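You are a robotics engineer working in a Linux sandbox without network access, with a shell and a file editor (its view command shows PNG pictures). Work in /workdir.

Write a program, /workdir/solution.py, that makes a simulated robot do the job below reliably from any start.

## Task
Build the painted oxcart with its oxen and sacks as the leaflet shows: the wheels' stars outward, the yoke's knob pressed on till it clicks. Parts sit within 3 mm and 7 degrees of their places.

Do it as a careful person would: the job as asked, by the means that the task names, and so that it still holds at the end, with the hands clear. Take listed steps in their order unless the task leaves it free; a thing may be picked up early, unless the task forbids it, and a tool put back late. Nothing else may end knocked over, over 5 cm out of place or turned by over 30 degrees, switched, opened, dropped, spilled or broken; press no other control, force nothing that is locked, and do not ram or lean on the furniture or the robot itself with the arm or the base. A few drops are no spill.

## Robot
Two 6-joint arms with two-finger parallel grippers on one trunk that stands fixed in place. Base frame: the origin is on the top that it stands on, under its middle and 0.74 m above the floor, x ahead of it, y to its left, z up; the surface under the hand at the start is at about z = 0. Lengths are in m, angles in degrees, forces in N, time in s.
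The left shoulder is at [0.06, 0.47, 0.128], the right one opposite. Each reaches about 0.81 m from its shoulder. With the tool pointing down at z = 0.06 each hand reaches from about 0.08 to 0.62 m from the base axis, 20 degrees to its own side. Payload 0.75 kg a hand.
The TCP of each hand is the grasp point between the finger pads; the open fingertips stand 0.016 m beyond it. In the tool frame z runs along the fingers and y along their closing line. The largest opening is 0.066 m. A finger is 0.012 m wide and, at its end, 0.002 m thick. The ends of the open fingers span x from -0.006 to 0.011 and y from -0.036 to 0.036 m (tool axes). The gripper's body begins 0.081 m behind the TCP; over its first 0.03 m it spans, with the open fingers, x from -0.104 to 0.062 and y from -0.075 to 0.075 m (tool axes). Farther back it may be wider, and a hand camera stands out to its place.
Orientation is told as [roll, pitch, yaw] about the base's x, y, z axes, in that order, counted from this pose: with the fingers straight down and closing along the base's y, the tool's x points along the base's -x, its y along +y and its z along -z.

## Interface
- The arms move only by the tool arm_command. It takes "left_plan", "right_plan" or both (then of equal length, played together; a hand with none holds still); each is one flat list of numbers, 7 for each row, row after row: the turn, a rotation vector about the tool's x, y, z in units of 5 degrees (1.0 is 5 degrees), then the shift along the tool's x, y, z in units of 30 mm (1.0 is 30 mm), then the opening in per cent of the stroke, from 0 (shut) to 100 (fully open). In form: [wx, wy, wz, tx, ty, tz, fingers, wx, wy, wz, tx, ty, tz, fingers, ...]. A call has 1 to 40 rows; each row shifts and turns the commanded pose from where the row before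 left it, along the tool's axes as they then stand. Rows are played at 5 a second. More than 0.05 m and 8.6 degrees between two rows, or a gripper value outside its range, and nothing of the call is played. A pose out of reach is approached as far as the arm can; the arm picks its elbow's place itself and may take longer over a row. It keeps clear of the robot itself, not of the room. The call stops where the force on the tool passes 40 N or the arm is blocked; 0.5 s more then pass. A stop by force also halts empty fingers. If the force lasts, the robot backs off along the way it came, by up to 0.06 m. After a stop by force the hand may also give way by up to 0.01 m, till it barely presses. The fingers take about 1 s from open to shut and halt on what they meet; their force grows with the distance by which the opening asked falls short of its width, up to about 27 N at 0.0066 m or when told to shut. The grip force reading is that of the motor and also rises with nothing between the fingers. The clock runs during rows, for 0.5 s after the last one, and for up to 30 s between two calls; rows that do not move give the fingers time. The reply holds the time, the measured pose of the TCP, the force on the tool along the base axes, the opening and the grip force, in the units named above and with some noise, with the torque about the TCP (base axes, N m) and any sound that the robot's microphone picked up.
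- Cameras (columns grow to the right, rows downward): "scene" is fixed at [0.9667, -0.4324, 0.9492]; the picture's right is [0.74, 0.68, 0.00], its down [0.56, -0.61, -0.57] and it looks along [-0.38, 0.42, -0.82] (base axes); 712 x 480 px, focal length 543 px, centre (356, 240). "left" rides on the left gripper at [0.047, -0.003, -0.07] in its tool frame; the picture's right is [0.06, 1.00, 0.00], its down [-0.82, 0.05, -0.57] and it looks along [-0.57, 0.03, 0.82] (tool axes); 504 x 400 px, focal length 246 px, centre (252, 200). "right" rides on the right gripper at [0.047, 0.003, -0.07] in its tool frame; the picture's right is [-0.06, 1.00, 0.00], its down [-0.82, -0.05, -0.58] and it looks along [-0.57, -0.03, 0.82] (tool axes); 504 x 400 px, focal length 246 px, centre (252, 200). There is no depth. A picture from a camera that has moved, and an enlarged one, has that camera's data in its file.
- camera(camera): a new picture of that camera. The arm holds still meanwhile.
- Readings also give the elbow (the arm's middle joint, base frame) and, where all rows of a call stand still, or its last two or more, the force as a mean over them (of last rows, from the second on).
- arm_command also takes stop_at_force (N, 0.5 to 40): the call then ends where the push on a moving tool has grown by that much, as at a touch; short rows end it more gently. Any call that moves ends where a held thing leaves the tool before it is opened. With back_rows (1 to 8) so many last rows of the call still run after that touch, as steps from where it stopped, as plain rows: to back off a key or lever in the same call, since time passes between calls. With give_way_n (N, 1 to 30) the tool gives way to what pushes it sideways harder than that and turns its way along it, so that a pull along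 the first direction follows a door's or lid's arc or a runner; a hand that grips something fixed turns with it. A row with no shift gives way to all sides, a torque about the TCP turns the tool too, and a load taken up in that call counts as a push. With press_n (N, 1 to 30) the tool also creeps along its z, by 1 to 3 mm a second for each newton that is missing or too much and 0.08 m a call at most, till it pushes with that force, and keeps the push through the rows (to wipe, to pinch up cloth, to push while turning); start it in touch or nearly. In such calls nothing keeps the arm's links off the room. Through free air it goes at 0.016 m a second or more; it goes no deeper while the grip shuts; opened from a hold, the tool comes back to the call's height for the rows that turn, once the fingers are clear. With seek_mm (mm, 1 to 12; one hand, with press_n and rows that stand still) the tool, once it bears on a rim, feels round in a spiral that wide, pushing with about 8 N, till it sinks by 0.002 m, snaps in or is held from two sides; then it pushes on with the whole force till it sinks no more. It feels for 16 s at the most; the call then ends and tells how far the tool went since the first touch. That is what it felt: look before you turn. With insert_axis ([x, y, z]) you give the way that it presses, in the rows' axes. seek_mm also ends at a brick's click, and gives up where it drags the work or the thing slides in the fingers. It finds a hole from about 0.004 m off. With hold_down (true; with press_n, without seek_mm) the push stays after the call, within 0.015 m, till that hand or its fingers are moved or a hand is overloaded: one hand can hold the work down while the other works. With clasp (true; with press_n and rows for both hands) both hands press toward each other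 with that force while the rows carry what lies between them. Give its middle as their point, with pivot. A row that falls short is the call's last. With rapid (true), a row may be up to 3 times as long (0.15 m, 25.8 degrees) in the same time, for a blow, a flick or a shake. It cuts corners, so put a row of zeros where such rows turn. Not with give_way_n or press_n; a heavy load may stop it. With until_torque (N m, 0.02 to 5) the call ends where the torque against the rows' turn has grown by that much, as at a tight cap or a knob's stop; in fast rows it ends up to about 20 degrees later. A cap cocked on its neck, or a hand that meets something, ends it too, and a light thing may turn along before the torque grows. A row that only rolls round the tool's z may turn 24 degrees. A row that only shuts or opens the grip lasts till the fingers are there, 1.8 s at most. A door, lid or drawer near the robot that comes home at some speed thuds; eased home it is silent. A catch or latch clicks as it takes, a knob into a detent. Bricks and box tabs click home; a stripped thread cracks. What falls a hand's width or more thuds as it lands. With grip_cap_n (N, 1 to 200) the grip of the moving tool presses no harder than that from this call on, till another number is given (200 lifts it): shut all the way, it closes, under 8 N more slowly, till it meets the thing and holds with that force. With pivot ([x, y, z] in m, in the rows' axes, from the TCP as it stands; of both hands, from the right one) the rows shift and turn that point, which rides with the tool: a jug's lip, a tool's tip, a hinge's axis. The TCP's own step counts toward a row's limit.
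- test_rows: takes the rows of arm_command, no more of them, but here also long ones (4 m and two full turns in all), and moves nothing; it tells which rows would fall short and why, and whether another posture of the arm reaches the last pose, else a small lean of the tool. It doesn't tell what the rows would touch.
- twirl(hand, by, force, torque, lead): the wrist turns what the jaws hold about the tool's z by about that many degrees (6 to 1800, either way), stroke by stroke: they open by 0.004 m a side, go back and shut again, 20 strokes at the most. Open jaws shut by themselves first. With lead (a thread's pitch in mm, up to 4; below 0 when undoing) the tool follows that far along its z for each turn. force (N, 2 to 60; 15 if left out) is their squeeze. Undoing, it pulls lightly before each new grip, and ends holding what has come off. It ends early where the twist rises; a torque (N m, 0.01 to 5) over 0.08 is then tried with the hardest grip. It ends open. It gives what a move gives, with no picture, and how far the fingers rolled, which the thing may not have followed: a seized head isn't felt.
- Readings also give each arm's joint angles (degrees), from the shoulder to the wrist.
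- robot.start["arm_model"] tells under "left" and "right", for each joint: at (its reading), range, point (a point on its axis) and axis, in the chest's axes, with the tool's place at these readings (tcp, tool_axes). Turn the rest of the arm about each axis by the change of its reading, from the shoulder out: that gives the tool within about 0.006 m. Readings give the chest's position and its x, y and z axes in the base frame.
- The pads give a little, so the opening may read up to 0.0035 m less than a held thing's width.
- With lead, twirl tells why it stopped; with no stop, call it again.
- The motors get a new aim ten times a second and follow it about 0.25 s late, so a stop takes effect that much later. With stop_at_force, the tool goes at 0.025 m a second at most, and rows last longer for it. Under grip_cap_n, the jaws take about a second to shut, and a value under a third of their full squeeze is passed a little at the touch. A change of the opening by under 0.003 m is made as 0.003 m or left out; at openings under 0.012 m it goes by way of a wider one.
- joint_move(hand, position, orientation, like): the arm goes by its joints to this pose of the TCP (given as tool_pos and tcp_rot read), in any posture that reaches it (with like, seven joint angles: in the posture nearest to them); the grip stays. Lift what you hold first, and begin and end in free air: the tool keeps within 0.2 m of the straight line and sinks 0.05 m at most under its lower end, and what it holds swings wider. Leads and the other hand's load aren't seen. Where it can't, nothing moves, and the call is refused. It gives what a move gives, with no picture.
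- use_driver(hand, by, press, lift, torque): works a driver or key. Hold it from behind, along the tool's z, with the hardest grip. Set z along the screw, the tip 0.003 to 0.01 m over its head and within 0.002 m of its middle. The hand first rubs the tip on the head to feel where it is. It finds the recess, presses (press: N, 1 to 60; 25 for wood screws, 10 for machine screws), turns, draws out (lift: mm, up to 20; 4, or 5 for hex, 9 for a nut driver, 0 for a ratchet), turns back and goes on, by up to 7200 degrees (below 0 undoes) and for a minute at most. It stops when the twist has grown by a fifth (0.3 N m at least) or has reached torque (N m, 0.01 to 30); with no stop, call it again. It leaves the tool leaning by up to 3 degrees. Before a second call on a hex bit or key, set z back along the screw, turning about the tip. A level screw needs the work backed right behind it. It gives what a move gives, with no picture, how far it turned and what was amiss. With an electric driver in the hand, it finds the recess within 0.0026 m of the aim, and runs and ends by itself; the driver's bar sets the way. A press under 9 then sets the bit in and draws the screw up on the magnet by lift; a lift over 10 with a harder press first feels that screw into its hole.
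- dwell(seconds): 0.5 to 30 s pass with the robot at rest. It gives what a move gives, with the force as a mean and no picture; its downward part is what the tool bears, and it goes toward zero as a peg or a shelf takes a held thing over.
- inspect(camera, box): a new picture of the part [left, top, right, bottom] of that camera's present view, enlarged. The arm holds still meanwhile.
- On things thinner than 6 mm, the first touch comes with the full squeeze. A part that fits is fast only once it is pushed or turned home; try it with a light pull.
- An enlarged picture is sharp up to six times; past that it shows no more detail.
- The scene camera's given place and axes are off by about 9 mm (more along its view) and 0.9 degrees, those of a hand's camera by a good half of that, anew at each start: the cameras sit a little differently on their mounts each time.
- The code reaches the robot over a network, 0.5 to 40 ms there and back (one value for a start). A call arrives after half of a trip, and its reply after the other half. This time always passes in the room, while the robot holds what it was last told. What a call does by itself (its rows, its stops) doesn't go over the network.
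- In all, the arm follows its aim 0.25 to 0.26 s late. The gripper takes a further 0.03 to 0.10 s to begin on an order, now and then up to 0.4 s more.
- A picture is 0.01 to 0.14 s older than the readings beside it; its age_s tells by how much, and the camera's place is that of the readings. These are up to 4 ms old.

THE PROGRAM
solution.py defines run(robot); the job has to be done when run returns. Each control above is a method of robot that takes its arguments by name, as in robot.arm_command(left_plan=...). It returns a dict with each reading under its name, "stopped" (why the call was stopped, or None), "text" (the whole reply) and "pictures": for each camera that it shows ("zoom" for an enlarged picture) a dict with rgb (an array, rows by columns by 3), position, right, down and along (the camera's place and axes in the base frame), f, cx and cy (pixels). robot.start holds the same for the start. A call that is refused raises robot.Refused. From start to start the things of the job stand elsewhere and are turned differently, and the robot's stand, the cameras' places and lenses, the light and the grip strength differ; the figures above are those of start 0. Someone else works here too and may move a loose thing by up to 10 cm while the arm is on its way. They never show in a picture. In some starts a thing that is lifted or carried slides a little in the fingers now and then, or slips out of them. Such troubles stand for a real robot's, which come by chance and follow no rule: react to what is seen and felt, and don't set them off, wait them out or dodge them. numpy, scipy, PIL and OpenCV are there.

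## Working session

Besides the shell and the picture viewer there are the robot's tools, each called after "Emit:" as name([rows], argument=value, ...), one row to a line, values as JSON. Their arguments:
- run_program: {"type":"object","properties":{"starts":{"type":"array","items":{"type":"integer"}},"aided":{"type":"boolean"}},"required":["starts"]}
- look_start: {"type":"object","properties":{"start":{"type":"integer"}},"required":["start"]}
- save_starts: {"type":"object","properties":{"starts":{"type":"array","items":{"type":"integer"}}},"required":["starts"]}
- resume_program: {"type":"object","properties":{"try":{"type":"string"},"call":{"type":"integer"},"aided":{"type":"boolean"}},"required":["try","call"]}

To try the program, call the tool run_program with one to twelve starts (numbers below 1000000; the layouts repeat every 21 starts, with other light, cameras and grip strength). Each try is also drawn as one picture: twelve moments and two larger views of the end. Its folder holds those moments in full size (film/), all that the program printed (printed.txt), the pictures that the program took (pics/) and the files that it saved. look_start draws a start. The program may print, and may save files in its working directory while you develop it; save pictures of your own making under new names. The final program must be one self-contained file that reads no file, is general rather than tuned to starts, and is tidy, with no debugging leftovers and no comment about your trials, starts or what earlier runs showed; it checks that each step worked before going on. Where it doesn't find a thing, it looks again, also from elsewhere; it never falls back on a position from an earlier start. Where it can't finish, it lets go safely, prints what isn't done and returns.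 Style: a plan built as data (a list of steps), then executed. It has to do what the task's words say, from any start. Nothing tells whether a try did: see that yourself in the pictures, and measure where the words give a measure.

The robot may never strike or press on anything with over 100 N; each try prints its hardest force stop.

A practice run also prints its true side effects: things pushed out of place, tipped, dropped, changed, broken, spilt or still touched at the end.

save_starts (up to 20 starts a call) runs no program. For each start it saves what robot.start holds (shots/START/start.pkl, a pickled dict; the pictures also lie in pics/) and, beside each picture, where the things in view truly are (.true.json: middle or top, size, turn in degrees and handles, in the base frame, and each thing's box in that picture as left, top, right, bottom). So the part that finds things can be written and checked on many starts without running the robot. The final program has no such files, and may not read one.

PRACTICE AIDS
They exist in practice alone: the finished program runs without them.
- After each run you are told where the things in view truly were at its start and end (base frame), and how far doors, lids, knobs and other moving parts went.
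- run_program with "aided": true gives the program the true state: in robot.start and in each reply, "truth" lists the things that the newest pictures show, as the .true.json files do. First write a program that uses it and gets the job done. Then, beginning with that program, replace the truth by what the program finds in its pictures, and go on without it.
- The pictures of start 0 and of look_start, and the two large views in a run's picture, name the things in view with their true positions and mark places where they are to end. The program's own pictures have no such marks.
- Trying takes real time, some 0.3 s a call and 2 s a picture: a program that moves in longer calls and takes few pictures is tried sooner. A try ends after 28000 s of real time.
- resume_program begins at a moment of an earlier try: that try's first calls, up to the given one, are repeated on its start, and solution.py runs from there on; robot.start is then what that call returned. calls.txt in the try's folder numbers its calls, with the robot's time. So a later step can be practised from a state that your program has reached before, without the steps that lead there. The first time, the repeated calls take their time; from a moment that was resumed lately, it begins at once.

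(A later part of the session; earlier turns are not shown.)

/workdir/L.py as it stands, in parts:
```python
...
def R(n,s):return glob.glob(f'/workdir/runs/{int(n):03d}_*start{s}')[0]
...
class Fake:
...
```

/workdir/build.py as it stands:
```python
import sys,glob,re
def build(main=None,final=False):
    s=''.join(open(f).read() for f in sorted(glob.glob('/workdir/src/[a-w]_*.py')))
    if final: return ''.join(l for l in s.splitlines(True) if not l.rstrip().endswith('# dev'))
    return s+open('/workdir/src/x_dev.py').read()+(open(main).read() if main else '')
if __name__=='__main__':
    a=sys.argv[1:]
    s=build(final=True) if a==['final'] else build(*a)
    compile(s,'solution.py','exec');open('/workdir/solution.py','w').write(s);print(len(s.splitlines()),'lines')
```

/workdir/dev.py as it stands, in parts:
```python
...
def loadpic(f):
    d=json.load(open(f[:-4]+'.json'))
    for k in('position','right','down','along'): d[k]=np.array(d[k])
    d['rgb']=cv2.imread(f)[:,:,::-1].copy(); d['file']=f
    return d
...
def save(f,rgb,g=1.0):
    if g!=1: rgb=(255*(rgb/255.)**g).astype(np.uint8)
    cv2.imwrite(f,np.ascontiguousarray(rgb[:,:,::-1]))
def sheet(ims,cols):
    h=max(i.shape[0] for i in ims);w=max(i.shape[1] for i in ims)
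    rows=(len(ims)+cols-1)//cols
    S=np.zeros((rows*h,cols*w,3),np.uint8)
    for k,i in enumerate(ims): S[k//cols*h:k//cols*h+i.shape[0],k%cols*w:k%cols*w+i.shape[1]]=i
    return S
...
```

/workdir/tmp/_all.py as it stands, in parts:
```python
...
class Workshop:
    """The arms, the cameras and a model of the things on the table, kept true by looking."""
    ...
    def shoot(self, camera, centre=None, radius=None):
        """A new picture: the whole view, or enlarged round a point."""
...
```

```bash
cd /workdir && sed -n 60,171p src/b_shape.py && cat > tmp/m2.py <<'E'
from L import *
r=R(51,164)
fs=['007_scene','008_zoom','011_zoom','015_zoom']
save('tmp/m1.png',sheet([loadpic(f'{r}/pics/{f}.png')['rgb'] for f in fs],2))
E
./py tmp/m2.py
```

```text
    @lru_cache(maxsize=None)
    def skin(self, spacing):
        """Points about this far apart all over the surface."""
        points = [self.points]
        for a, b, c in self.triangles:
            count = 1 + int(norm([b - a, c - a, c - b]).max() / spacing)
            u, v = np.tril_indices(count + 1)
            points.append(a + (np.outer(u - v, b - a) + np.outer(v, c - a)) / count)
        points = np.vstack(points)
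        return points[np.unique((points / spacing).round(), axis=0, return_index=True)[1]]

    def cast(self, origin, rays):
        """Depth, piece and surface normal where each ray first meets the shape."""
        depth, piece, normal = np.full(len(rays), np.inf), np.full(len(rays), -1), np.zeros((len(rays), 3))
        to = (self.lows + self.highs) / 2 - origin
        near = norm(to) ** 2 - (unit(rays) @ to.T) ** 2 < (norm(self.highs - self.lows) / 2) ** 2
        for k in np.flatnonzero(near.any(0)):
            rows, planes = np.flatnonzero(near[:, k]), self.faces[k]
            rate = rays[rows] @ planes[:, :3].T + 1e-12
            t = -(planes[:, :3] @ origin + planes[:, 3]) / rate
            entries = np.where(rate < 0, t, -np.inf)
            enter = entries.max(1)
            hit = (enter < np.where(rate > 0, t, np.inf).min(1)) & (enter > 0) & (enter < depth[rows])
            rows = rows[hit]
            depth[rows], piece[rows], normal[rows] = enter[hit], k, planes[entries[hit].argmax(1), :3]
        return depth, piece, normal

    def clearance(self, points, far):
        """How far each point stays outside the shape, up to far."""
        out, columns = np.full(len(points), far), points.T.copy()
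        for low, high, planes in zip(self.lows, self.highs, self.faces):
            rows = np.flatnonzero(((columns > low[:, None] - far) & (columns < high[:, None] + far)).all(0))
            if len(rows):
                out[rows] = np.minimum(out[rows], (planes[:, :3] @ columns[:, rows] + planes[:, 3:]).max(0))
        return out


class Frame:
    """A pose in the base frame, which may ride on another frame."""

    def __init__(self, local=None, carrier=None):
        self.local, self.carrier = local, carrier

    @property
    def pose(self):
        return self.carrier.pose @ self.local if self.carrier else self.local

    @pose.setter
    def pose(self, place):
        self.local = inv(self.carrier.pose) @ place if self.carrier else place

    def ride_on(self, carrier):
        place, self.carrier = self.pose, carrier
        self.pose = place

    def chain(self):
        return [self] + (self.carrier.chain() if self.carrier else [])


class Body(Frame):
    def __init__(self, kind, local=None, carrier=None):
        super().__init__(local, carrier)
        self.kind, self.shape = kind, SHAPES[kind]

    @property
    def middle(self):
        return carry(self.pose, self.shape.middle)


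def clearance(points, bodies, far):
    """How far each point stays clear of the table and the bodies, up to far."""
    flat = points.reshape(-1, 3)
    least, columns = np.minimum(flat[:, 2], far), flat.T.copy()
    for body in bodies:
        corners = carry(body.pose, body.shape.bounds)[..., None]
        rows = np.flatnonzero(((columns > corners.min(0) - far) & (columns < corners.max(0) + far)).all(0))
        if len(rows):
            least[rows] = np.minimum(least[rows], body.shape.clearance(carry(inv(body.pose), flat[rows]), far))
    return least.reshape(points.shape[:-1])


# ---------------------------------------------------------------- paints

# Ranges of hue (degrees), saturation and brightness.
PAINTS = {
    "red": (7, 18, 0.5, 1, 55, 255), "crimson": (-12, 5, 0.5, 1, 45, 255),
    "yellow": (38, 54, 0.68, 1, 55, 255), "brass": (33, 50, 0.6, 1, 30, 255),
    "green": (100, 175, 0.3, 1, 12, 160), "blue": (200, 250, 0.25, 1, 15, 220),
    "tan": (31, 42, 0.42, 0.7, 55, 220), "wood": (23, 33, 0.45, 0.85, 40, 220),
    "plate": (12, 25, 0.3, 0.9, 20, 95), "felt": (40, 170, 0, 0.27, 55, 200),
    "white": (20, 90, 0, 0.3, 120, 255), "black": (-180, 180, 0, 0.33, 0, 55),
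    "finger": (-180, 180, 0, 0.45, 0, 90), "hole": (-180, 180, 0, 1, 0, 80),
    "star": (-180, 180, 0, 1, 90, 255), "page": (20, 90, 0, 0.3, 100, 255), "sheen": (20, 58, 0.45, 1, 22, 255)}


def features(rgb):
    """Hue, chroma and brightness."""
    rgb = np.asarray(rgb, np.float32)
    hsv = cv2.cvtColor(rgb.reshape(1, -1, 3), cv2.COLOR_RGB2HSV).reshape(rgb.shape)
    return np.stack([hsv[..., 0], hsv[..., 1] * hsv[..., 2], hsv[..., 2]], -1)


def likeness(feature, paint):
    """How well these colours pass for the paint, from 0 to 1."""
    hue, chroma, value = np.moveaxis(feature, -1, 0)
    h0, h1, s0, s1, v0, v1 = PAINTS[paint]
    off_hue = np.maximum(np.abs((hue - (h0 + h1) / 2 + 180) % 360 - 180) - (h1 - h0) / 2, 0)
    saturation = chroma / (value + 8)
    off = ((off_hue / (1.2 + 130 / (chroma + 1))) ** 2
           + ((saturation - np.clip(saturation, s0, s1)) / 0.08) ** 2
           + (np.log((value + 8) / (np.clip(value, v0, v1) + 8)) / 0.22) ** 2)
    return 1 / (1 + off / 3) ** 2
```

View /workdir/tmp/m1.png

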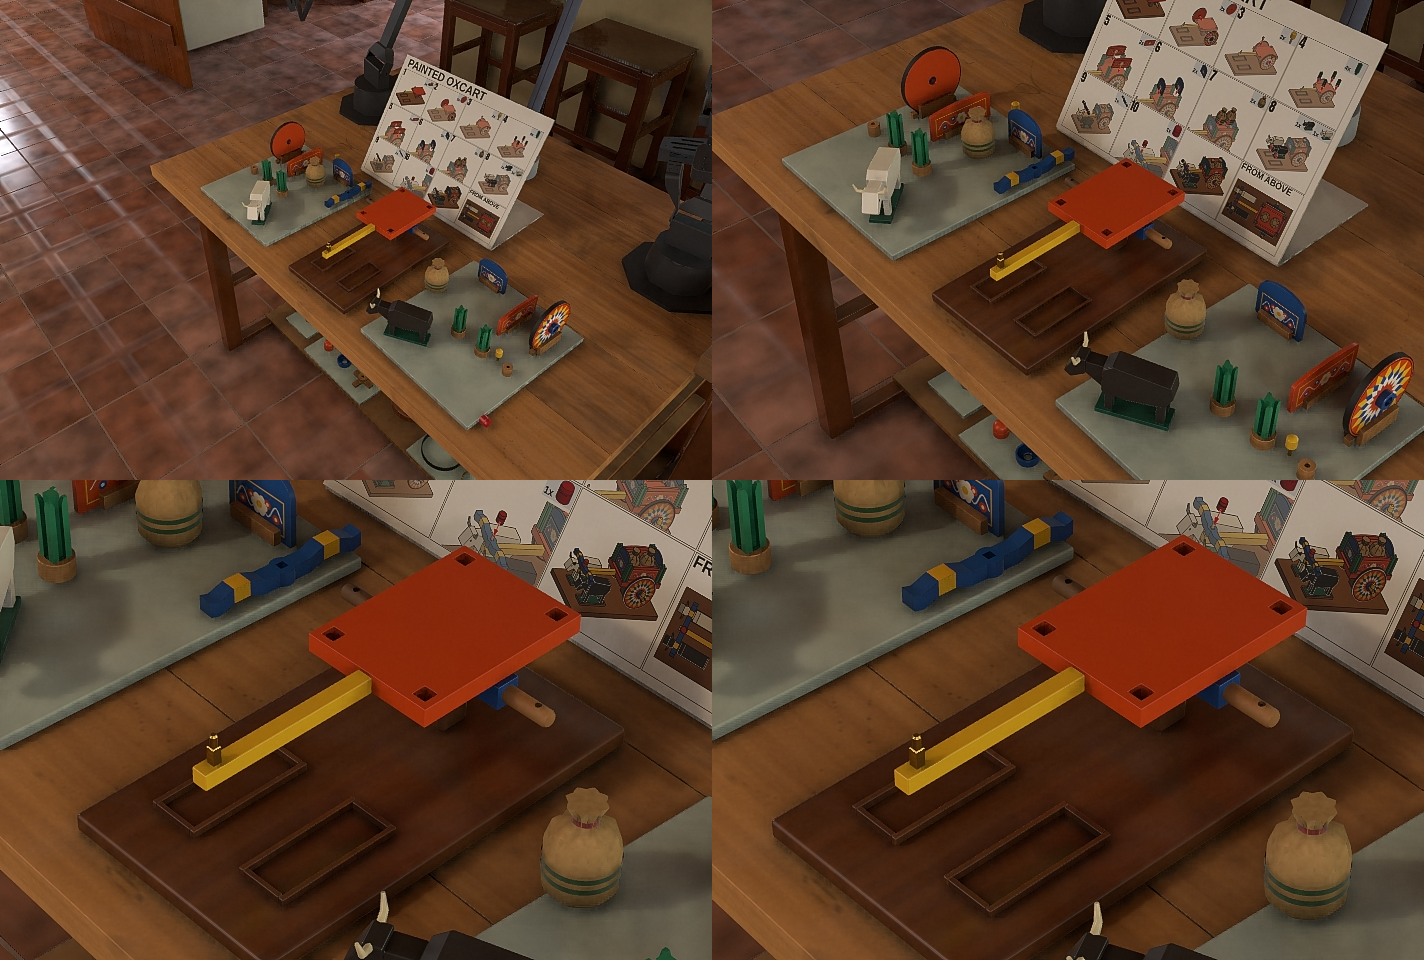

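```bash
cd /workdir && cat src/k_run.py
```

```text
# ---------------------------------------------------------------- working through the plan

# How far from its place a part may seem to be: mm along and across its way, and degrees.
# An ox with one end on its pocket's rim leans by 4 degrees.
ALLOWED = {"sack": (4, 1.8, 6.5), **dict.fromkeys(OXEN, (2.6, 3, 3.2))}


class Builder:
    TRIES, SEARCHES = 30, 8

    def __init__(self, robot):
        self.shop = Workshop(robot)
        self.planner, self.arms = Planner(self.shop), list(self.shop.arms.values())
        self.placed, self.pushes, self.meant, self.troubled = {}, Counter(), [], False

    def open_steps(self):
        return [step for step in PLAN
                if step.name not in self.placed or self.placed[step.name].carrier is not self.shop.bed]

    def sits(self, step, part, slack=0.0):
        left, aside, angle = offset_from(self.shop, step, part)
        if part.kind == "knob":
            return perched(self.shop, step, part) and any(arm.clicked for arm in self.arms)
        along, across, lean = ALLOWED.get(part.kind, (2.6, 3, 6.5))
        return abs(left) < along * MM and aside < across * MM + slack and angle < lean * DEG

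    def tick_off(self, step):
        """Count the step as done if a part of its kind sits in its place."""
        for part in self.shop.loose_parts():
            if part.kind == step.kind and self.sits(step, part):
                part.ride_on(self.shop.bed)
                part.local = step.place if part.kind in SNUG else part.local
                self.placed = {name: other for name, other in self.placed.items() if other is not part}
                self.placed[step.name], self.planner.tried, self.planner.detours = part, [], 0
                self.shop.vain_searches = 0
                return True
        return False

    def slide(self, body, trouble):
        """Slide the body with the shut fingertips if that lessens the trouble, following it in the pictures."""
        push = self.planner.next_push(body, trouble) if self.pushes[body, len(self.placed)] < 5 else None
        if push is None:
            return False
        self.pushes[body, len(self.placed)] += 1
        shop, arm, stance, way, limit = self.shop, push.arm, push.stance, unit(push.by), trouble() + 2
        note("! push", body.kind, arm.hand, push.point / MM, push.by / MM, push.cost, stance.tool[:3, 2], stance.tool[:3, 1])  # dev
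        arm.opening, touch = 0.0, Frame(inv(body.pose) @ stance.tool, body)
        shop.travel(arm, shifted(stance.tool, stance.way_out * STAND_OFF))
        shop.look(arm)
        start, goal, asked = touch.pose, carry(body.pose, push.point) + push.by, 0.0
        for share in (0.5, 0.2, 0):
            arm.glide(shifted(start, stance.way_out * STAND_OFF * share))
        arm.way_out, left = stance.way_out * STAND_OFF - way * 0.015, norm(push.by)
        while left > 2 * MM and asked < norm(push.by) - left + 0.05 and (body is shop.bed or trouble() < limit):
            asked += min(0.01, left / 2 + MM)
            arm.glide(shifted(start, way * asked), 4 * MM, 0)
            if not shop.track(body, shop.overview(body)):
                raise Trouble(f"the {body.kind} can't be followed")
            before, left = left, (goal - carry(body.pose, push.point)) @ way
            note("  push", asked / MM, (arm.tool.pose[:3, 3] - start[:3, 3]) / MM, left / MM, twist_between(shop.homes[body], body.pose)[2:5] / TWIST_UNITS[2:5])  # dev
            if asked > 0.025 and before - left < MM and arm.force @ way < -18:
                note("! blocked")  # dev
                self.pushes[body, len(self.placed)] += 2
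                break
        self.back_out(arm)
        return True

    def make_room(self):
        """Ease the leaflet back and out from under the arms, and draw the bed within easy reach."""
        bed, leaflet = self.shop.bed, self.shop.leaflet
        farthest = min(-0.033, self.shop.leaflet_shift()[:, 0].min())

        def leaflet_in_the_way():
            aside = max(abs(leaflet.middle[1]) - 0.03, 0)
            too_far = max(farthest - self.shop.leaflet_shift()[:, 0].min(), 0)
            return 2500 * too_far + 90 * leaflet.pose[0, 3] + 70 * aside + 100 * leaflet.pose[1, 0] ** 2

        def bed_out_of_reach():
            far = max(bed.pose[0, 3] - 0.4, 0)
            return 120 * far + 800 * far ** 2 + (400 + 12000 * far) * bed.pose[1, 3] ** 2 + 40 * bed.pose[1, 0] ** 2

        return (self.slide(leaflet, leaflet_in_the_way) or any(map(self.widen_lane, self.shop.floors[1:]))
                or self.slide(bed, bed_out_of_reach))

    def widen_lane(self, tray):
        """Ease a tray that hems the bed in a little outward, with all that lies on it."""
        def hemming():
            too_far = max(gap_between(self.shop.homes[tray], tray.pose)[0] - 0.035, 0)
            return 2000 * too_far + 150 * max(0.28 - abs(tray.pose[1, 3]), 0)

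        load = [part for part in self.shop.loose_parts() if floor_height(part.middle, [tray])]
        for part in load:
            part.ride_on(tray)
        try:
            return self.slide(tray, hemming)
        finally:
            for part in load:
                part.ride_on(None)

    def bring_bed_nearer(self, awkwardness):
        """Slide the bed to where the work is less awkward: more readily after detours, less with sacks, which creep."""
        return (awkwardness() > (6 if "front sack" in self.placed else 4)
                and self.slide(self.shop.bed, lambda: awkwardness() * min(1 + self.planner.detours / 2, 4)))

    def put_leaflet_back(self):
        def out_of_place():
            return norm(self.shop.leaflet_shift()).max() / MM

        return out_of_place() > 44 and self.slide(self.shop.leaflet, out_of_place)

    def back_out(self, arm):
        by, arm.way_out = arm.way_out, None
        if by is not None:
            arm.relax()
            arm.glide(shifted(arm.tool.pose, by), 5 * MM, 0)

    def recover(self):
        """Get the hands out of the work, and look for what has fallen from them."""
        for arm in self.arms:
            if arm.held and not arm.holds_something():
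                self.shop.lose(arm.held)
            self.back_out(arm)
        if self.shop.lost and self.shop.vain_searches < self.SEARCHES:
            self.shop.search()
        self.shop.review()

    def carry_out(self, move, step=None):
        """Take the move's part, or give it up if it is in the hand."""
        if move.arm is None:
            raise Trouble("there is no way to move the part")
        note("STEP", "PUT" if move.arm.held else "GET", step and step.name, "HAND" if move.receiver else "" if move.step is step else "STOP " + move.part.kind, move.arm.hand[0].upper(), move.cost, "z", move.put.tool[:3, 2], "x", move.put.tool[:3, 0])  # dev
        self.planner.tried.append((move.put if move.arm.held else move.pick).tool)
        meant, self.meant = self.meant, [move.put.tool] * (move.step is step and not move.arm.held)
        if not move.arm.held:
            for arm in self.arms:
                arm.clicked &= move.part.kind != "knob"
            Handling(self.shop, move).take()
            return True
        if move.step is not step:
            self.planner.detours += 1
            self.planner.tried += meant
        if move.receiver:
            Handling(self.shop, move).hand_over()
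        elif move.step is step:
            self.set_in(move)
        else:
            Fitting(self.shop, move).set_in()
        return True

    def set_in(self, move):
        fitting = (Stabling if move.part.kind in OXEN else Fitting)(self.shop, move)
        fitting.set_in()
        if move.part.kind in PANELS and len(self.planner.tried) < 9 and fitting.wedges_stakes():
            fitting.take_out()
        elif not self.sits(move.step, move.part):
            self.measure(move.part, IN_HAND)

    def measure(self, part, doubt):
        """Have a good look at a part on the bed."""
        top, near = carry(part.pose, EZ * part.shape.points[:, 2].max()), self.planner.nearer_arm(part)
        for distance, arm in itertools.product((0.15, 0.22), (near, self.shop.other(near))):
            if self.shop.view(arm, top, distance):
                return Handling(self.shop, Move(0, arm, part)).watch(doubt)

    def press_home(self, knob, step):
        planner = self.planner
        if self.bring_bed_nearer(lambda: min(planner.next_press(knob).cost, 30)):
            return True
        move = planner.next_press(knob)
        if move.arm is None:
            raise Trouble("the knob is out of reach")
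        note("STEP PRESS knob", move.arm.hand, move.cost, move.arm.joints(move.pick.tool)[1] * 1000, "z", move.pick.tool[:3, 2])  # dev
        planner.tried.append(move.pick.tool)
        try:
            Pressing(self.shop, move).press()
        finally:
            if move.arm.clicked:
                knob.pose = self.shop.bed.pose @ step.place
        return True

    def advance(self, step):
        """Do the next thing that the step needs; returns whether there was one."""
        shop, planner, carrying = self.shop, self.planner, any(arm.held for arm in self.arms)
        if not carrying and self.open_steps()[:1] == [step]:
            shop.review()
            self.tick_off(step)
        if self.open_steps()[:1] != [step]:
            return False
        parts = planner.parts_for(self.open_steps())
        if not parts:
            raise Trouble(f"no {step.kind} is to be seen")
        dump(f"at{DEV['calls']}", shop, self)  # dev
        if not carrying and parts[0].kind == step.kind:
            if step.kind == "knob" and perched(shop, step, parts[0]):
                return self.press_home(parts[0], step)
            if not self.placed and self.make_room():
                return True
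            if planner.easiest_put(step, parts[0]).cost > 12 and (clearing := planner.clear_lane()).arm:
                return self.carry_out(clearing, step)
            if self.bring_bed_nearer(lambda: planner.easiest_put(step, parts[0]).cost):
                return True
        return self.carry_out(planner.next_move(step, parts), step)

    def empty_hands(self):
        return any(self.carry_out(self.planner.set_aside(arm.held)) for arm in self.arms if arm.held)

    def stand_back(self):
        self.shop.park(*self.arms)
        self.shop.review()

    def check_sacks(self):
        """Measure the sacks anew; one that has crept from its place counts as not done."""
        self.shop.review()
        for step in PLAN:
            sack = self.placed[step.name]
            if step.kind == "sack" and sack.carrier is self.shop.bed:
                self.measure(sack, spread(1, 1, 1, 5, 5, 0.5))
                note("! sack", sack.local[:3, 3] / MM)  # dev
                if not self.sits(step, sack, 0.25 * MM):
                    sack.ride_on(None)

    def keep_at(self, name, action, *arguments):
        """Repeat an action till it has nothing more to do, recovering from troubles; returns whether it got there."""
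        for _ in range(self.TRIES):
            try:
                if self.troubled:
                    self.recover()
                self.troubled = False
                if not action(*arguments):
                    return True
            except (Trouble, self.shop.robot.Refused) as trouble:
                note("TROUBLE", trouble)  # dev
                if DEV["tr"]: self.troubled = True; DEV["troubles"] = DEV.get("troubles", 0) + 1; assert DEV["troubles"] < 18; continue  # dev
                print(f"{name}: {trouble}")
                self.troubled = True
        return False

    def build(self):
        """Work through the plan; a step whose part has left its place is taken up again."""
        for _ in range(2 * len(PLAN)):
            if not self.open_steps():
                self.keep_at("last check", self.check_sacks)
                self.keep_at("last check", self.stand_back)
            steps = self.open_steps()
            if not steps or not self.keep_at(steps[0].name, self.advance, steps[0]):
                return


def run(robot):
    builder = Builder(robot)
    if builder.keep_at("looking round", builder.shop.prepare):
        builder.build()
        builder.keep_at("letting go", builder.empty_hands)
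        builder.keep_at("leaflet", builder.put_leaflet_back)
        builder.keep_at("standing back", builder.stand_back)
        if norm(builder.shop.leaflet_shift()).max() > 0.05:
            print("Not done: the leaflet isn't back in its place.")
    undone = [step.name for step in builder.open_steps()]
    print(f"Not done: {', '.join(undone)}." if undone else "The oxcart is built.")
```

```bash
cd /workdir && grep -n "def \|^class" src/j_work.py src/i_move.py && sed -n '/can.t be followed/,+3p' src/j_work.py; ls runs/051_start164 runs/051_start164/film; cat tmp/vp.py
```

```text
src/j_work.py:8:def offset_from(shop, step, part):
src/j_work.py:15:def on_its_way(shop, step, part):
src/j_work.py:21:def perched(shop, step, part):
src/j_work.py:27:class Handling:
src/j_work.py:30:    def __init__(self, shop, move):
src/j_work.py:33:    def watch(self, doubt):
src/j_work.py:40:    def withdraw(self, by, swerve=0.0):
src/j_work.py:45:    def close_on(self):
src/j_work.py:70:    def lift(self):
src/j_work.py:86:    def let_go(self, stance, swerve=0.0):
src/j_work.py:95:    def take(self):
src/j_work.py:104:    def hand_over(self):
src/j_work.py:117:class Fitting(Handling):
src/j_work.py:120:    def __init__(self, shop, move):
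src/j_work.py:125:    def way(self):
src/j_work.py:128:    def aim(self, back, aside=0.0):
src/j_work.py:135:    def watch(self, doubt):
src/j_work.py:140:    def to_go(self):
src/j_work.py:143:    def off_line(self):
src/j_work.py:146:    def tilt(self):
src/j_work.py:149:    def feed(self, until, snag, aside):
src/j_work.py:166:    def insert(self):
src/j_work.py:196:    def is_home(self, attempt):
src/j_work.py:204:    def set_in(self):
src/j_work.py:217:    def wedges_stakes(self):
src/j_work.py:231:    def take_out(self):
src/j_work.py:239:class Stabling(Fitting):
src/j_work.py:242:    def insert(self):
src/j_work.py:265:    def let_go(self, stance):
src/j_work.py:271:class Pressing(Handling):
src/j_work.py:274:    def flat(self):
src/j_work.py:277:    def off_top(self):
src/j_work.py:280:    def aim(self, height):
src/j_work.py:285:    def touch(self):
src/j_work.py:296:    def press(self):
src/i_move.py:30:def cheapest(moves):
src/i_move.py:34:def slid(body, point, by):
src/i_move.py:44:def few_best(found, count):
src/i_move.py:48:def few_of_each_hold(found, tools):
src/i_move.py:55:def well_apart(a, b):
src/i_move.py:61:class Planner:
src/i_move.py:64:    def __init__(self, shop):
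src/i_move.py:69:    def lead_of(self, step):
src/i_move.py:72:    def staleness(self, tool):
src/i_move.py:75:    def options(self, part, grips, places, gaps, lead, askew=()):
src/i_move.py:96:    def picks(self, part, place):
src/i_move.py:104:    def puts(self, part, grips, step):
src/i_move.py:109:    def beginnings(self, part):
src/i_move.py:118:    def paired(part, grips, picks, puts, step):
src/i_move.py:123:    def free_places(self, part, keep_clear):
src/i_move.py:140:    def by_way_of_table(self, part, grips, picks, puts=None):
src/i_move.py:146:        def least(tools, options):
src/i_move.py:167:    def by_way_of_other_hand(self, part, grips, picks, puts):
src/i_move.py:208:    def in_the_way(self, step):
src/i_move.py:216:    def clear_lane(self):
src/i_move.py:222:    def nearer_arm(self, part):
src/i_move.py:225:    def parts_for(self, steps):
src/i_move.py:234:    def set_aside(self, part, resting=None):
src/i_move.py:244:    def next_move(self, step, parts):
src/i_move.py:263:    def easiest_put(self, step, part):
src/i_move.py:272:    def next_press(self, part):
src/i_move.py:287:    def next_push(self, body, trouble):
src/i_move.py:298:        def squeeze(place):
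runs/051_start164:
calls.txt
film
film.png
pics
printed.txt
solution.py

runs/051_start164/film:
00_0s.png
01_297s.png
02_997s.png
03_1733s.png
04_2231s.png
05_2920s.png
06_3753s.png
07_4098s.png
08_4381s.png
09_4965s.png
10_5421s.png
11_5867s.png
from L import *
run=R(sys.argv[1],sys.argv[2]);o=[]
for c in sys.argv[3:]:
    p=picfile(run,int(c));im=(255*(np.asarray(p['rgb'])/255.)**.7).astype(np.uint8);im=cv2.resize(im,(int(im.shape[1]*300/im.shape[0]),300),interpolation=cv2.INTER_AREA);cv2.putText(im,c,(3,16),0,.6,(255,255,0),2);o.append(im)
cv2.imwrite('tmp/m1.png',np.hstack(o)[:,:,::-1])
```

```bash
cd /workdir && awk '{printf "%s:%s ", $1, substr($4,1,1)}' runs/051_start164/calls.txt | cut -c1-3600; echo; sed -n 260,325p src/i_move.py
```

```text
1:a 2:a 3:a 4:a 5:c 6:i 7:i 8:i 9:i 10:i 11:i 12:i 13:i 14:i 15:i 16:i 17:a 18:a 19:c 20:a 21:c 22:a 23:c 24:i 25:c 26:a 27:i 28:c 29:a 30:i 31:c 32:a 33:i 34:c 35:a 36:a 37:i 38:c 39:a 40:a 41:a 42:c 43:a 44:c 45:a 46:c 47:i 48:c 49:a 50:i 51:c 52:a 53:i 54:c 55:a 56:i 57:c 58:a 59:i 60:c 61:i 62:i 63:i 64:i 65:i 66:i 67:i 68:i 69:a 70:c 71:i 72:i 73:i 74:i 75:i 76:i 77:i 78:i 79:i 80:a 81:i 82:c 83:i 84:i 85:a 86:i 87:c 88:i 89:i 90:a 91:i 92:c 93:i 94:i 95:a 96:i 97:c 98:i 99:i 100:a 101:a 102:i 103:c 104:i 105:i 106:a 107:i 108:c 109:i 110:i 111:a 112:i 113:c 114:i 115:i 116:a 117:i 118:c 119:i 120:i 121:a 122:i 123:c 124:c 125:i 126:i 127:i 128:i 129:i 130:i 131:i 132:i 133:i 134:i 135:i 136:i 137:i 138:i 139:i 140:i 141:i 142:i 143:i 144:i 145:i 146:i 147:i 148:i 149:i 150:i 151:i 152:i 153:i 154:i 155:a 156:i 157:c 158:i 159:i 160:a 161:a 162:a 163:i 164:c 165:c 166:i 167:i 168:i 169:i 170:i 171:i 172:i 173:i 174:i 175:i 176:i 177:i 178:i 179:i 180:i 181:i 182:i 183:i 184:i 185:i 186:a 187:a 188:a 189:i 190:c 191:i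 192:i 193:a 194:i 195:c 196:c 197:i 198:i 199:i 200:i 201:i 202:i 203:i 204:i 205:i 206:i 207:a 208:i 209:c 210:c 211:i 212:i 213:i 214:i 215:i 216:i 217:i 218:i 219:i 220:i 221:a 222:i 223:c 224:i 225:i 226:i 227:i 228:i 229:i 230:i 231:i 232:i 233:i 234:i 235:i 236:a 237:c 238:i 239:i 240:a 241:i 242:c 243:i 244:i 245:a 246:i 247:c 248:i 249:i 250:a 251:i 252:c 253:c 254:i 255:i 256:i 257:i 258:i 259:i 260:i 261:i 262:i 263:i 264:i 265:i 266:i 267:i 268:i 269:i 270:i 271:i 272:i 273:i 274:a 275:i 276:c 277:i 278:i 279:a 280:i 281:c 282:c 283:i 284:i 285:i 286:i 287:i 288:i 289:i 290:i 291:i 292:i 293:a 294:i 295:c 296:i 297:i 298:a 299:a 300:i 301:c 302:a 303:a 304:a 305:a 306:i 307:a 308:i 309:a 310:i 311:a 312:i 313:a 314:i 315:a 316:i 317:a 318:a 319:i 320:i 321:i 322:i 323:i 324:i 325:i 326:i 327:i 328:i 329:a 330:c 331:i 332:i 333:a 334:i 335:c 336:i 337:i 338:a 339:i 340:c 341:i 342:i 343:a 344:i 345:c 346:c 347:i 348:i 349:i 350:i 351:i 352:i 353:i 354:i 355:i 356:i 357:i 358:i 359:i 360:i 361:i 362:i 363:i 364:i 365:i 366:i 367:a 368:i 369:c 370:i 371:i 372:a 373:i 374:c 375:c 376:i 377:i 378:i 379:i 380:i 381:i 382:i 383:i 384:i 385:i 386:a 387:i 388:c 389:i 390:i 391:a 392:i 393:c 394:a 395:a 396:a 397:a 398:i 399:a 400:i 401:a 402:i 403:a 404:i 405:a 406:i 407:a 408:i 409:a 410:i 411:a 412:i 413:a 414:i 415:a 416:i 417:a 418:i 419:a 420:i 421:a 422:i 423:a 424:a 425:i 426:i 427:i 428:i 429:i 430:i 431:i 432:i 433:i 434:i 435:a 436:c 437:i 438:i 439:a 440:i 441:c 442:i 443:i 444:a 445:i 446:c 447:i 448:i 449:a 450:i 451:c 452:c 453:i 454:i 455:i 456:i 457:i 458:i 459:i 460:i 461:i 462:i 463:i 464:i 465:i 466:i 467:i 468:i 469:i 470:i 471:i 472:i 473:a 474:i 475:c 476:i 477:i 478:a 479:i 480:c 481:c 482:i 483:i 484:i 485:i 486:i 487:i 488:i 489:i 490:i 491:i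 492:a 493:i 494:c 495:i 496:i 497:a 498:i 499:c 500:a 501:a 502:a 503:a 504:i 505:a 506:i 507:a 508:i 509:a 510:a 511:i 512:i 513:i 514:i 515:i 516:i 517:i 518:i 519:i 520:i 521:i 522:a 523:c 524:i 525:i 526:i 527:i 528:i 529:i 530:i 531:a 532:i 533:c 534:i 535:i 536:a 537:i 538:c 539:i 540:i 541:a 542:i 543:c 544:i 545:i 546:a 547:i 548:c 549:c 550:i 551:i 552:i 553:i 554:i 555:i 556:i 557:i 558:i 559:i 560:i 561:i 562:i 563:i 564:i 565:i 566:i 567:i 568:i 569:i 570:i 571:i 572:i 573:i 574:i 575:i 576:i 577:i 578:i 579:i 580:a 581:a 582:a 583:i 584:c 585:c 586:i 587:i 588:i 589:i 590:i 591:i 592:i 593:i 594:i 595:i 596:i 597:i 598:i 599:i 600:i 601:i 602:i 603:i 604:i 605:i 606:i 607:i 608:i 609:i 610:i 611:i 612:i 613:i 614:i 615:i 616:a 617:a 618:a 

            best = self.set_aside(parts[0], self.shop.other(self.easiest_put(step, parts[0]).arm))
        return best if best.arm else self.set_aside(parts[0])

    def easiest_put(self, step, part):
        """The easiest way to set the part in from above, whatever its grip."""
        puts, goal = self.puts(part, grips_for(part.kind), step), Body(part.kind, step.place, self.shop.bed)
        nearest = self.nearer_arm(goal)
        out_of_reach = Move(20 + 100 * max(norm(goal.middle - nearest.shoulder) - 0.6, 0), nearest)
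        return cheapest([out_of_reach] + [
            Move(max(2, stance.cost) + HANDOVER * (arm is not self.nearer_arm(part)), arm)
            for arm in puts for stance in puts[arm].values() if stance.tool[2, 2] < -0.33])

    def next_press(self, part):
        """The move that lays a flat of the fingers on top of the part, as level as the arm allows."""
        above = carry(part.pose, EZ * (part.shape.points[:, 2].max() + 3 * MM))
        ways = list(itertools.product(FLATS, (0, -5, 5, -10, 10), range(0, 360, 5)))
        tools = np.array([pose(above, rot(EZ * heading * DEG) @ rot(EY * slope * DEG) @ DOWN) @ inv(flat)
                          for (flat, _), slope, heading in ways])
        openings = np.array([opening for (_, opening), _, _ in ways])
        others, moves = self.shop.around(part), []
        for arm in self.arms:
            for n, stance in stances(arm, pose()[None], tools, openings, LIFT * EZ, others).items():
                (flat, _), slope, _ = ways[n]
                cost = stance.cost + (slope / 7) ** 2 + self.staleness(stance.tool)
                moves.append(Move(cost, arm, part, flat, pick=stance))
        return cheapest(moves)

    def next_push(self, body, trouble):
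        """The push that lessens trouble() the most, if one is worth it."""
        things, now, best = self.shop.things, body.pose, Push(trouble() - 1)
        standing_by = [other for other in things if body not in other.chain()]
        hull = np.vstack([carry(inv(now) @ other.pose, other.shape.skin(0.012))
                          for other in self.shop.around(*standing_by)])
        hull[:, 2] = np.maximum(hull[:, 2], 8 * MM)
        # The leaflet may be brushed as long as it hasn't gone far back.
        leeway = 0.011 if self.shop.leaflet_shift()[:, 0].min() > -0.035 else 0.007
        leeways = [leeway if other is self.shop.leaflet else 0.005 for other in standing_by]

        def squeeze(place):
            """Grows as the body comes near other things."""
            room = np.array([other.shape.clearance(carry(inv(other.pose) @ place, hull), 0.012).min()
                             for other in standing_by])
            return np.sum(((0.012 - room) / leeways) ** 4)

        at_first = squeeze(now)
        for point, way, pointing in SLIDES[body.kind].touches:
            point, way = np.array(point) * MM, now[:3, :3] @ way
            tools = inv(now) @ pointing_at(carry(now, point) - way * 0.013, TIP, (0, 90, 180, 270))
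            tools = tools[(tools[:, :3, 2] @ np.transpose(pointing) > 0.25).all(1)]
            found = {arm: list(stances(arm, now[None], tools, np.zeros(len(tools)), way * 0.02, things).values())
                     for arm in self.arms}
            for distance in (0.012, 0.025, 0.033, 0.04, 0.05, 0.06, 0.075, 0.09):
                after = slid(body, point, way * distance)
                tighter = max(squeeze(after) - at_first, 0)
                if tighter > 4 or gap_between(now, after)[1] > 14 * DEG:
                    break
                body.pose = after
                cost = trouble() + 15 * distance + tighter
                for arm in [arm for arm in found if found[arm] and cost < best.cost]:
                    ends = np.array([shifted(stance.tool, way * distance) for stance in found[arm]])
                    costs = cost + 0.2 * (strain(arm, ends) + [stance.cost for stance in found[arm]])
                    costs[(room_for(ends, 0, things, 2) < MM) | (elbow_room(arm, ends, things) < 0)] = np.inf
                    push = Push(costs.min(), arm, body, found[arm][costs.argmin()], point, way * distance)
                    best = cheapest([best, push])
                body.pose = now
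        return best if best.arm else None
```

View /workdir/runs/051_start164/film.png

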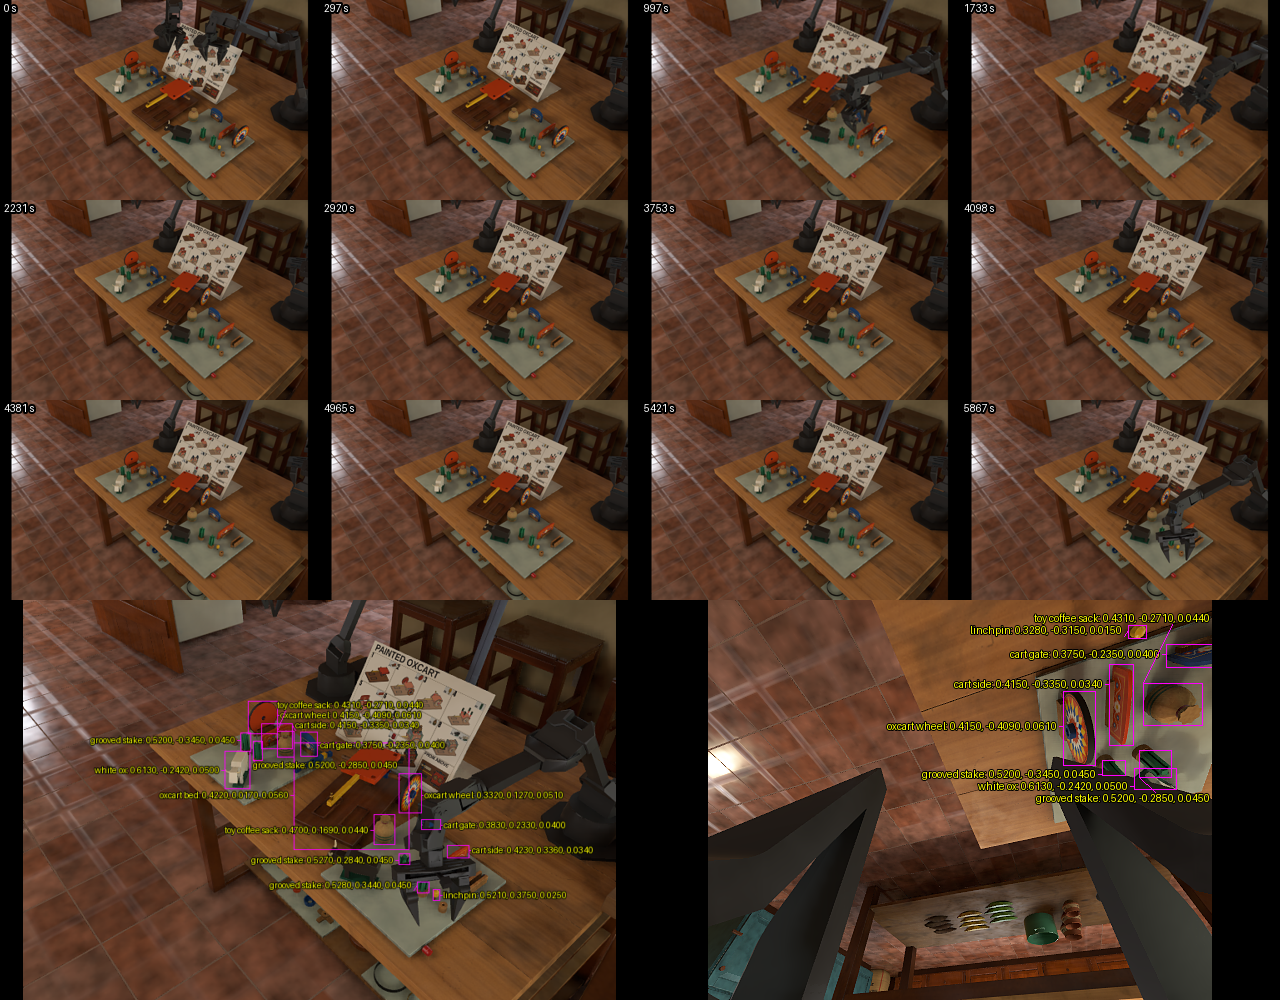

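```bash
cd /workdir && cat tmp/e13.py tmp/e9.py src/x_dev.py; cat G; nproc; free -g | head -2; df -h . | tail -1
```

```text
PLAN[:]=[s for s in PLAN if s.name in ('front left stake','rear left stake','left side','front sack','white ox')]
_run=run
def run(robot):
    import traceback
    robot=Spy(robot);made=[];init=Builder.__init__
    Builder.__init__=lambda s,r:(made.append(s),init(s,r))[1]
    try:_run(robot)
    except Exception: note('! crash',traceback.format_exc());print(traceback.format_exc()[-300:])
    shop=made[0].shop;dump('end',shop,shop.shoot('scene',shop.bed.middle,.16),DEV['truth']);note('end',time.time()-DEV['t0'])

_run=run
def run(robot):
    import traceback
    robot=Spy(robot);made=[];init=Builder.__init__
    Builder.__init__=lambda s,r:(made.append(s),init(s,r))[1]
    try:_run(robot)
    except Exception: note('! crash',traceback.format_exc());print(traceback.format_exc()[-300:])
    shop=made[0].shop;dump('end',shop,shop.shoot('scene',shop.bed.middle,.16),DEV['truth']);note('end',time.time()-DEV['t0'])

import pickle,sys,os
np.set_printoptions(precision=2,suppress=True,linewidth=200)
DEV=dict(n=0,calls=0,t=0.0,log=[],truth={},t0=time.time(),out=sys.stdout,tr=None)
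def note(*a):
    print(f"[{DEV['calls']} {DEV['t']:.0f}]",*[round(float(v),2) if isinstance(v,(float,np.floating)) else v for v in a],file=DEV['out'],flush=True)
class Spy:
    def __init__(s,r):
        s.r=r;s.start=r.start;s.Refused=r.Refused;DEV['out']=open('out.txt','w');DEV['tr']=open('trace.txt','w')
    def __getattr__(s,k):
        def f(**a):
            r=getattr(s.r,k)(**a);DEV['calls']+=1;DEV['t']=r.get('t',DEV['t'])
            if 'heard' in r['text'] and k!='arm_command':note('HEARD',k,r.get('heard'))
            if r.get('truth'):DEV['truth']=r['truth']
            return r
        return f
    def __getstate__(s):return {}
    def __setstate__(s,d):pass
def trace(arm,r):
    h=arm.hand
    if DEV['tr']:print(DEV['calls'],h,arm.tool.pose[:3,3]/MM,arm.q/DEG,'w',r[h+'_width'],r[h+'_grip_force'],'F',r[h+'_wrist_force'],'b',arm.bias/DEG,r['stopped'] or '',r.get('sound',''),file=DEV['tr'],flush=True)
    odd=[l for l in r['text'].splitlines() if not l.startswith(('t:','left','right','chest','heard','truth'))]
    if odd and odd!=DEV.get('odd'):DEV['odd']=odd;note('TEXT',str(odd)[:200])
    if r['stopped'] or r.get('sound') or 'heard' in r['text']:note('HEARD',r['stopped'],[l for l in r['text'].splitlines() if 'heard' in l])
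def overlay(picture,show,bodies,k=1,g=0.8,count=500):
    im=(255*(picture.rgb/255.)**g).astype(np.uint8)
    if k!=1:im=cv2.resize(im,None,fx=k,fy=k,interpolation=cv2.INTER_CUBIC)
    for b in show:
        s=outline(picture,b,bodies,count) if picture.may_show(b) else None
        if s is None: continue
        u=((picture.project(s[0])[0]+.5)*k-.5).round().astype(int);im[u[:,1],u[:,0]]=(0,255,255)
    return im
def freeze(o,memo):
    """plain-data copy of the model"""
    if isinstance(o,Shape) or isinstance(o,Spy):return None
    if isinstance(o,tuple) and hasattr(o,'_fields'):return {'__nt':type(o).__name__,'v':[freeze(v,memo) for v in o]}
    if isinstance(o,(list,tuple,set)):return type(o)(freeze(v,memo) for v in o) if not isinstance(o,set) else {'__set':[freeze(v,memo) for v in o]}
    if isinstance(o,dict):return {'__d':[(freeze(k,memo),freeze(v,memo)) for k,v in o.items()]}
    if isinstance(o,np.ndarray) and o.dtype==np.uint8 and o.ndim==3:return {'__im':cv2.imencode('.jpg',o,[cv2.IMWRITE_JPEG_QUALITY,96,cv2.IMWRITE_JPEG_SAMPLING_FACTOR,cv2.IMWRITE_JPEG_SAMPLING_FACTOR_444])[1]} if id(o) not in memo.get('skip',()) else None
    if type(o).__name__ in globals() and hasattr(o,'__dict__'):
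        if id(o) not in memo:
            d=memo[id(o)]={'__c':type(o).__name__};d['v']={k:freeze(v,memo) for k,v in o.__dict__.items()}
        return memo[id(o)]
    return o
def thaw(o,memo):
    if isinstance(o,(list,tuple)):return type(o)(thaw(v,memo) for v in o)
    if not isinstance(o,dict):return o
    if '__nt' in o:return globals()[o['__nt']](*thaw(o['v'],memo))
    if '__set' in o:return set(thaw(o['__set'],memo))
    if '__d' in o:return {thaw(k,memo):thaw(v,memo) for k,v in o['__d']}
    if '__im' in o:return cv2.imdecode(o['__im'],1)
    if id(o) not in memo:
        x=memo[id(o)]=object.__new__(globals()[o['__c']]);x.__dict__.update({k:thaw(v,memo) for k,v in o['v'].items()})
        if isinstance(x,Body):x.shape=SHAPES[x.kind]
    return memo[id(o)]
def dump(name,shop,*more):
    if DEV['tr']:pickle.dump(freeze((shop,*more),{'skip':{id(v.rgb) for v in shop.views.values()}}),open(name+'.pkl','wb'))
def load(f):return thaw(pickle.load(open(f,'rb')),{})
def show(shop,arm,pictures,marks,parts,result):
    DEV['n']+=1
    note(f"look{DEV['n']}",arm.hand,'dtool',twist_between(arm.tool_at(arm.q),arm.tool.pose)/TWIST_UNITS,'share',result.share(marks,arm.eye),result.share(marks,shop.scene),*[f"{p.kind} {result.share([p],arm.eye):.2f}/{result.share([p],shop.scene):.2f}" for p in parts])
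    dump(f"look{DEV['n']:03d}",shop,arm,pictures,marks,parts,DEV['truth'])
def resumed(robot,f):
    robot=Spy(robot);shop,b=load(f);shop.robot=robot
    for a in shop.arms.values():a.robot=robot
    return shop,b
#!/bin/sh
# G run start from to [pattern]
awk -F'[][]' -v a=$3 -v b=$4 '{split($2,x," "); if (x[1]>=a && x[1]<=b) print}' runs/$(echo 00$1 | grep -o "...$")_start$2/out.txt | grep -E "${5:-.}" | sed 's/  */ /g' | cut -c1-${W:-170}
2
               total        used        free      shared  buff/cache   available
Mem:               3           0           3           0           0           3
/dev/vda        252G   52G   30G  64% /
```

Emit:
save_starts(starts=[164,165,1005,1026,1047,1068,1089,1110,1131,1152,1173,1194,1004,1025,1046,1067,1088,1109,1130,1151])

```text
shots/164: start.pkl, pics/000_scene.true.json, pics/000_right.true.json, pics/000_left.true.json
shots/165: start.pkl, pics/000_scene.true.json, pics/000_right.true.json, pics/000_left.true.json
shots/1005: start.pkl, pics/000_scene.true.json, pics/000_right.true.json, pics/000_left.true.json
shots/1026: start.pkl, pics/000_scene.true.json, pics/000_right.true.json, pics/000_left.true.json
shots/1047: start.pkl, pics/000_scene.true.json, pics/000_right.true.json, pics/000_left.true.json
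shots/1068: start.pkl, pics/000_scene.true.json, pics/000_right.true.json, pics/000_left.true.json
shots/1089: start.pkl, pics/000_scene.true.json, pics/000_right.true.json, pics/000_left.true.json
shots/1110: start.pkl, pics/000_scene.true.json, pics/000_right.true.json, pics/000_left.true.json
shots/1131: start.pkl, pics/000_scene.true.json, pics/000_right.true.json, pics/000_left.true.json
shots/1152: start.pkl, pics/000_scene.true.json, pics/000_right.true.json, pics/000_left.true.json
shots/1173: start.pkl, pics/000_scene.true.json, pics/000_right.true.json, pics/000_left.true.json
shots/1194: start.pkl, pics/000_scene.true.json, pics/000_right.true.json, pics/000_left.true.json
shots/1004: start.pkl, pics/000_scene.true.json, pics/000_right.true.json, pics/000_left.true.json
shots/1025: start.pkl, pics/000_scene.true.json, pics/000_right.true.json, pics/000_left.true.json
shots/1046: start.pkl, pics/000_scene.true.json, pics/000_right.true.json, pics/000_left.true.json
shots/1067: start.pkl, pics/000_scene.true.json, pics/000_right.true.json, pics/000_left.true.json
shots/1088: start.pkl, pics/000_scene.true.json, pics/000_right.true.json, pics/000_left.true.json
shots/1109: start.pkl, pics/000_scene.true.json, pics/000_right.true.json, pics/000_left.true.json
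shots/1130: start.pkl, pics/000_scene.true.json, pics/000_right.true.json, pics/000_left.true.json
shots/1151: start.pkl, pics/000_scene.true.json, pics/000_right.true.json, pics/000_left.true.json
```

```bash
cd /workdir && (echo "PLAN[:]=PLAN[:1];Builder.TRIES=9"; cat tmp/e9.py) > tmp/e14.py && python3 build.py tmp/e14.py && cat > tmp/m2.py <<'E'
from L import *
o=[]
for n in [165,1005,1026,1047,1068,1089,1110,1131,1152,1173,1194,18]:
    f=Fake(n);shop=Workshop(f);p=shop.shoot('scene',np.array([.5,0,.04]),.2);o.append(cv2.resize(p.rgb,(356,240)))
save('tmp/m1.png',sheet(o,4))
E
./py tmp/m2.py
```

```text
2602 lines
```

View /workdir/tmp/m1.png

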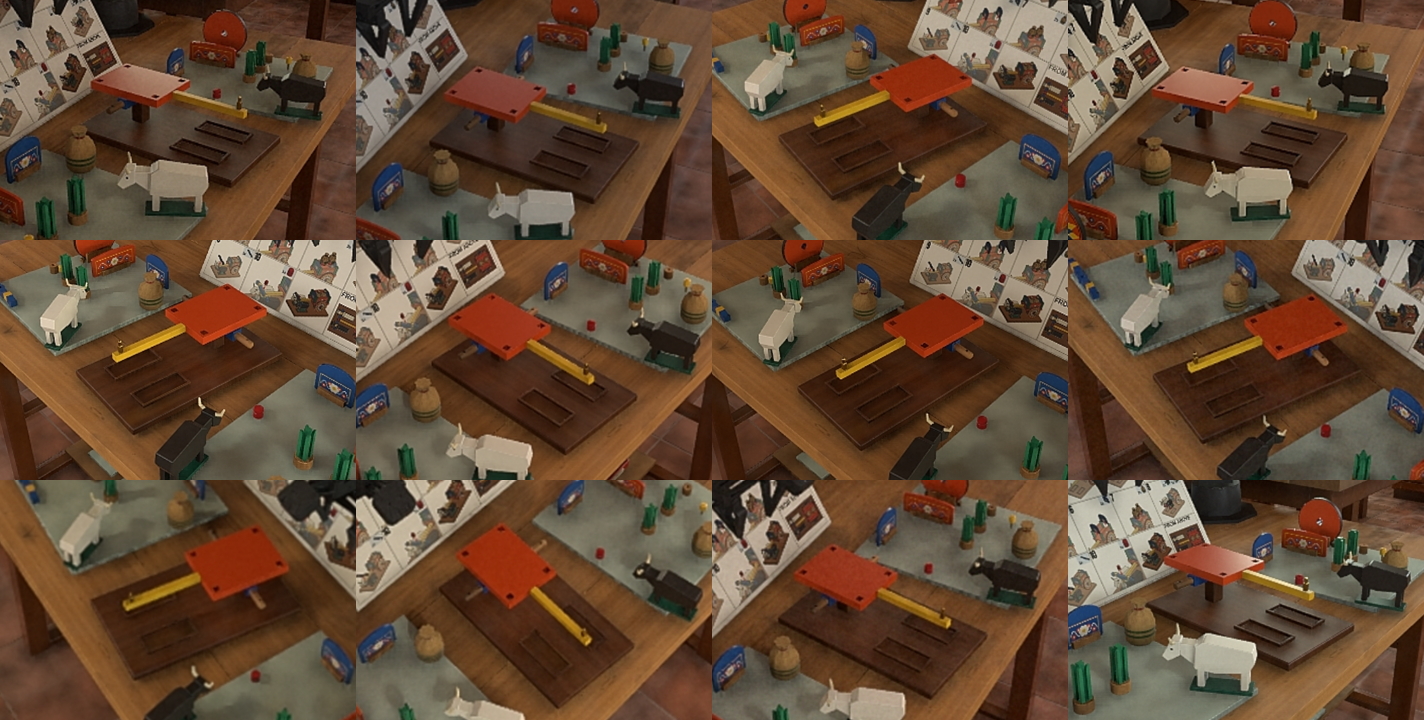

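Emit:
run_program(starts=[164], aided=true)

```text
start 164: the program ran to its end; ended at 1838 s after 1877 calls; force stops 0; side effects: none; picture: runs/053_start164/film.png
truly, at the start (base frame, m): oxcart bed middle [0.503, 0.015, 0.056], turned 93.0 degrees; oxcart wheel middle [0.415, -0.409, 0.061], turned -92.0 degrees; linchpin middle [0.328, -0.315, 0.015], turned 62.0 degrees; grooved stake middle [0.52, -0.345, 0.045], turned 90.0 degrees; grooved stake middle [0.52, -0.285, 0.045], turned 90.0 degrees; cart side middle [0.415, -0.335, 0.034], turned -180.0 degrees; cart gate middle [0.375, -0.235, 0.04], turned 90.0 degrees; toy coffee sack middle [0.431, -0.271, 0.044], turned -161.0 degrees; white ox middle [0.613, -0.242, 0.05], turned 134.0 degrees; oxcart wheel middle [0.422, 0.415, 0.061], turned -90.0 degrees; linchpin middle [0.518, 0.38, 0.025], turned 91.0 degrees; grooved stake middle [0.526, 0.349, 0.045], turned 89.0 degrees; grooved stake middle [0.524, 0.289, 0.045], turned 89.0 degrees; cart side middle [0.42, 0.342, 0.034], turned 179.0 degrees; cart gate middle [0.378, 0.243, 0.04], turned 89.0 degrees; toy coffee sack middle [0.467, 0.175, 0.044], turned -109.0 degrees
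truly, at the end (base frame, m): oxcart bed middle [0.429, -0.002, 0.056], turned 88.0 degrees; oxcart wheel middle [0.415, -0.409, 0.061], turned -92.0 degrees; linchpin middle [0.328, -0.315, 0.015], turned 62.0 degrees; grooved stake middle [0.52, -0.345, 0.045], turned 90.0 degrees; grooved stake middle [0.52, -0.285, 0.045], turned 90.0 degrees; cart side middle [0.415, -0.335, 0.034], turned -180.0 degrees; cart gate middle [0.375, -0.235, 0.04], turned 90.0 degrees; toy coffee sack middle [0.431, -0.271, 0.044], turned -161.0 degrees; white ox middle [0.613, -0.242, 0.05], turned 134.0 degrees; oxcart wheel middle [0.422, 0.415, 0.061], turned -90.0 degrees; linchpin middle [0.518, 0.38, 0.025], turned 91.0 degrees; grooved stake middle [0.526, 0.349, 0.045], turned 89.0 degrees; grooved stake middle [0.524, 0.289, 0.045], turned 89.0 degrees; cart side middle [0.42, 0.342, 0.034], turned 179.0 degrees; cart gate middle [0.378, 0.243, 0.04], turned 89.0 degrees; toy coffee sack middle [0.467, 0.175, 0.044], turned -109.0 degrees
Not done: left wheel.
```

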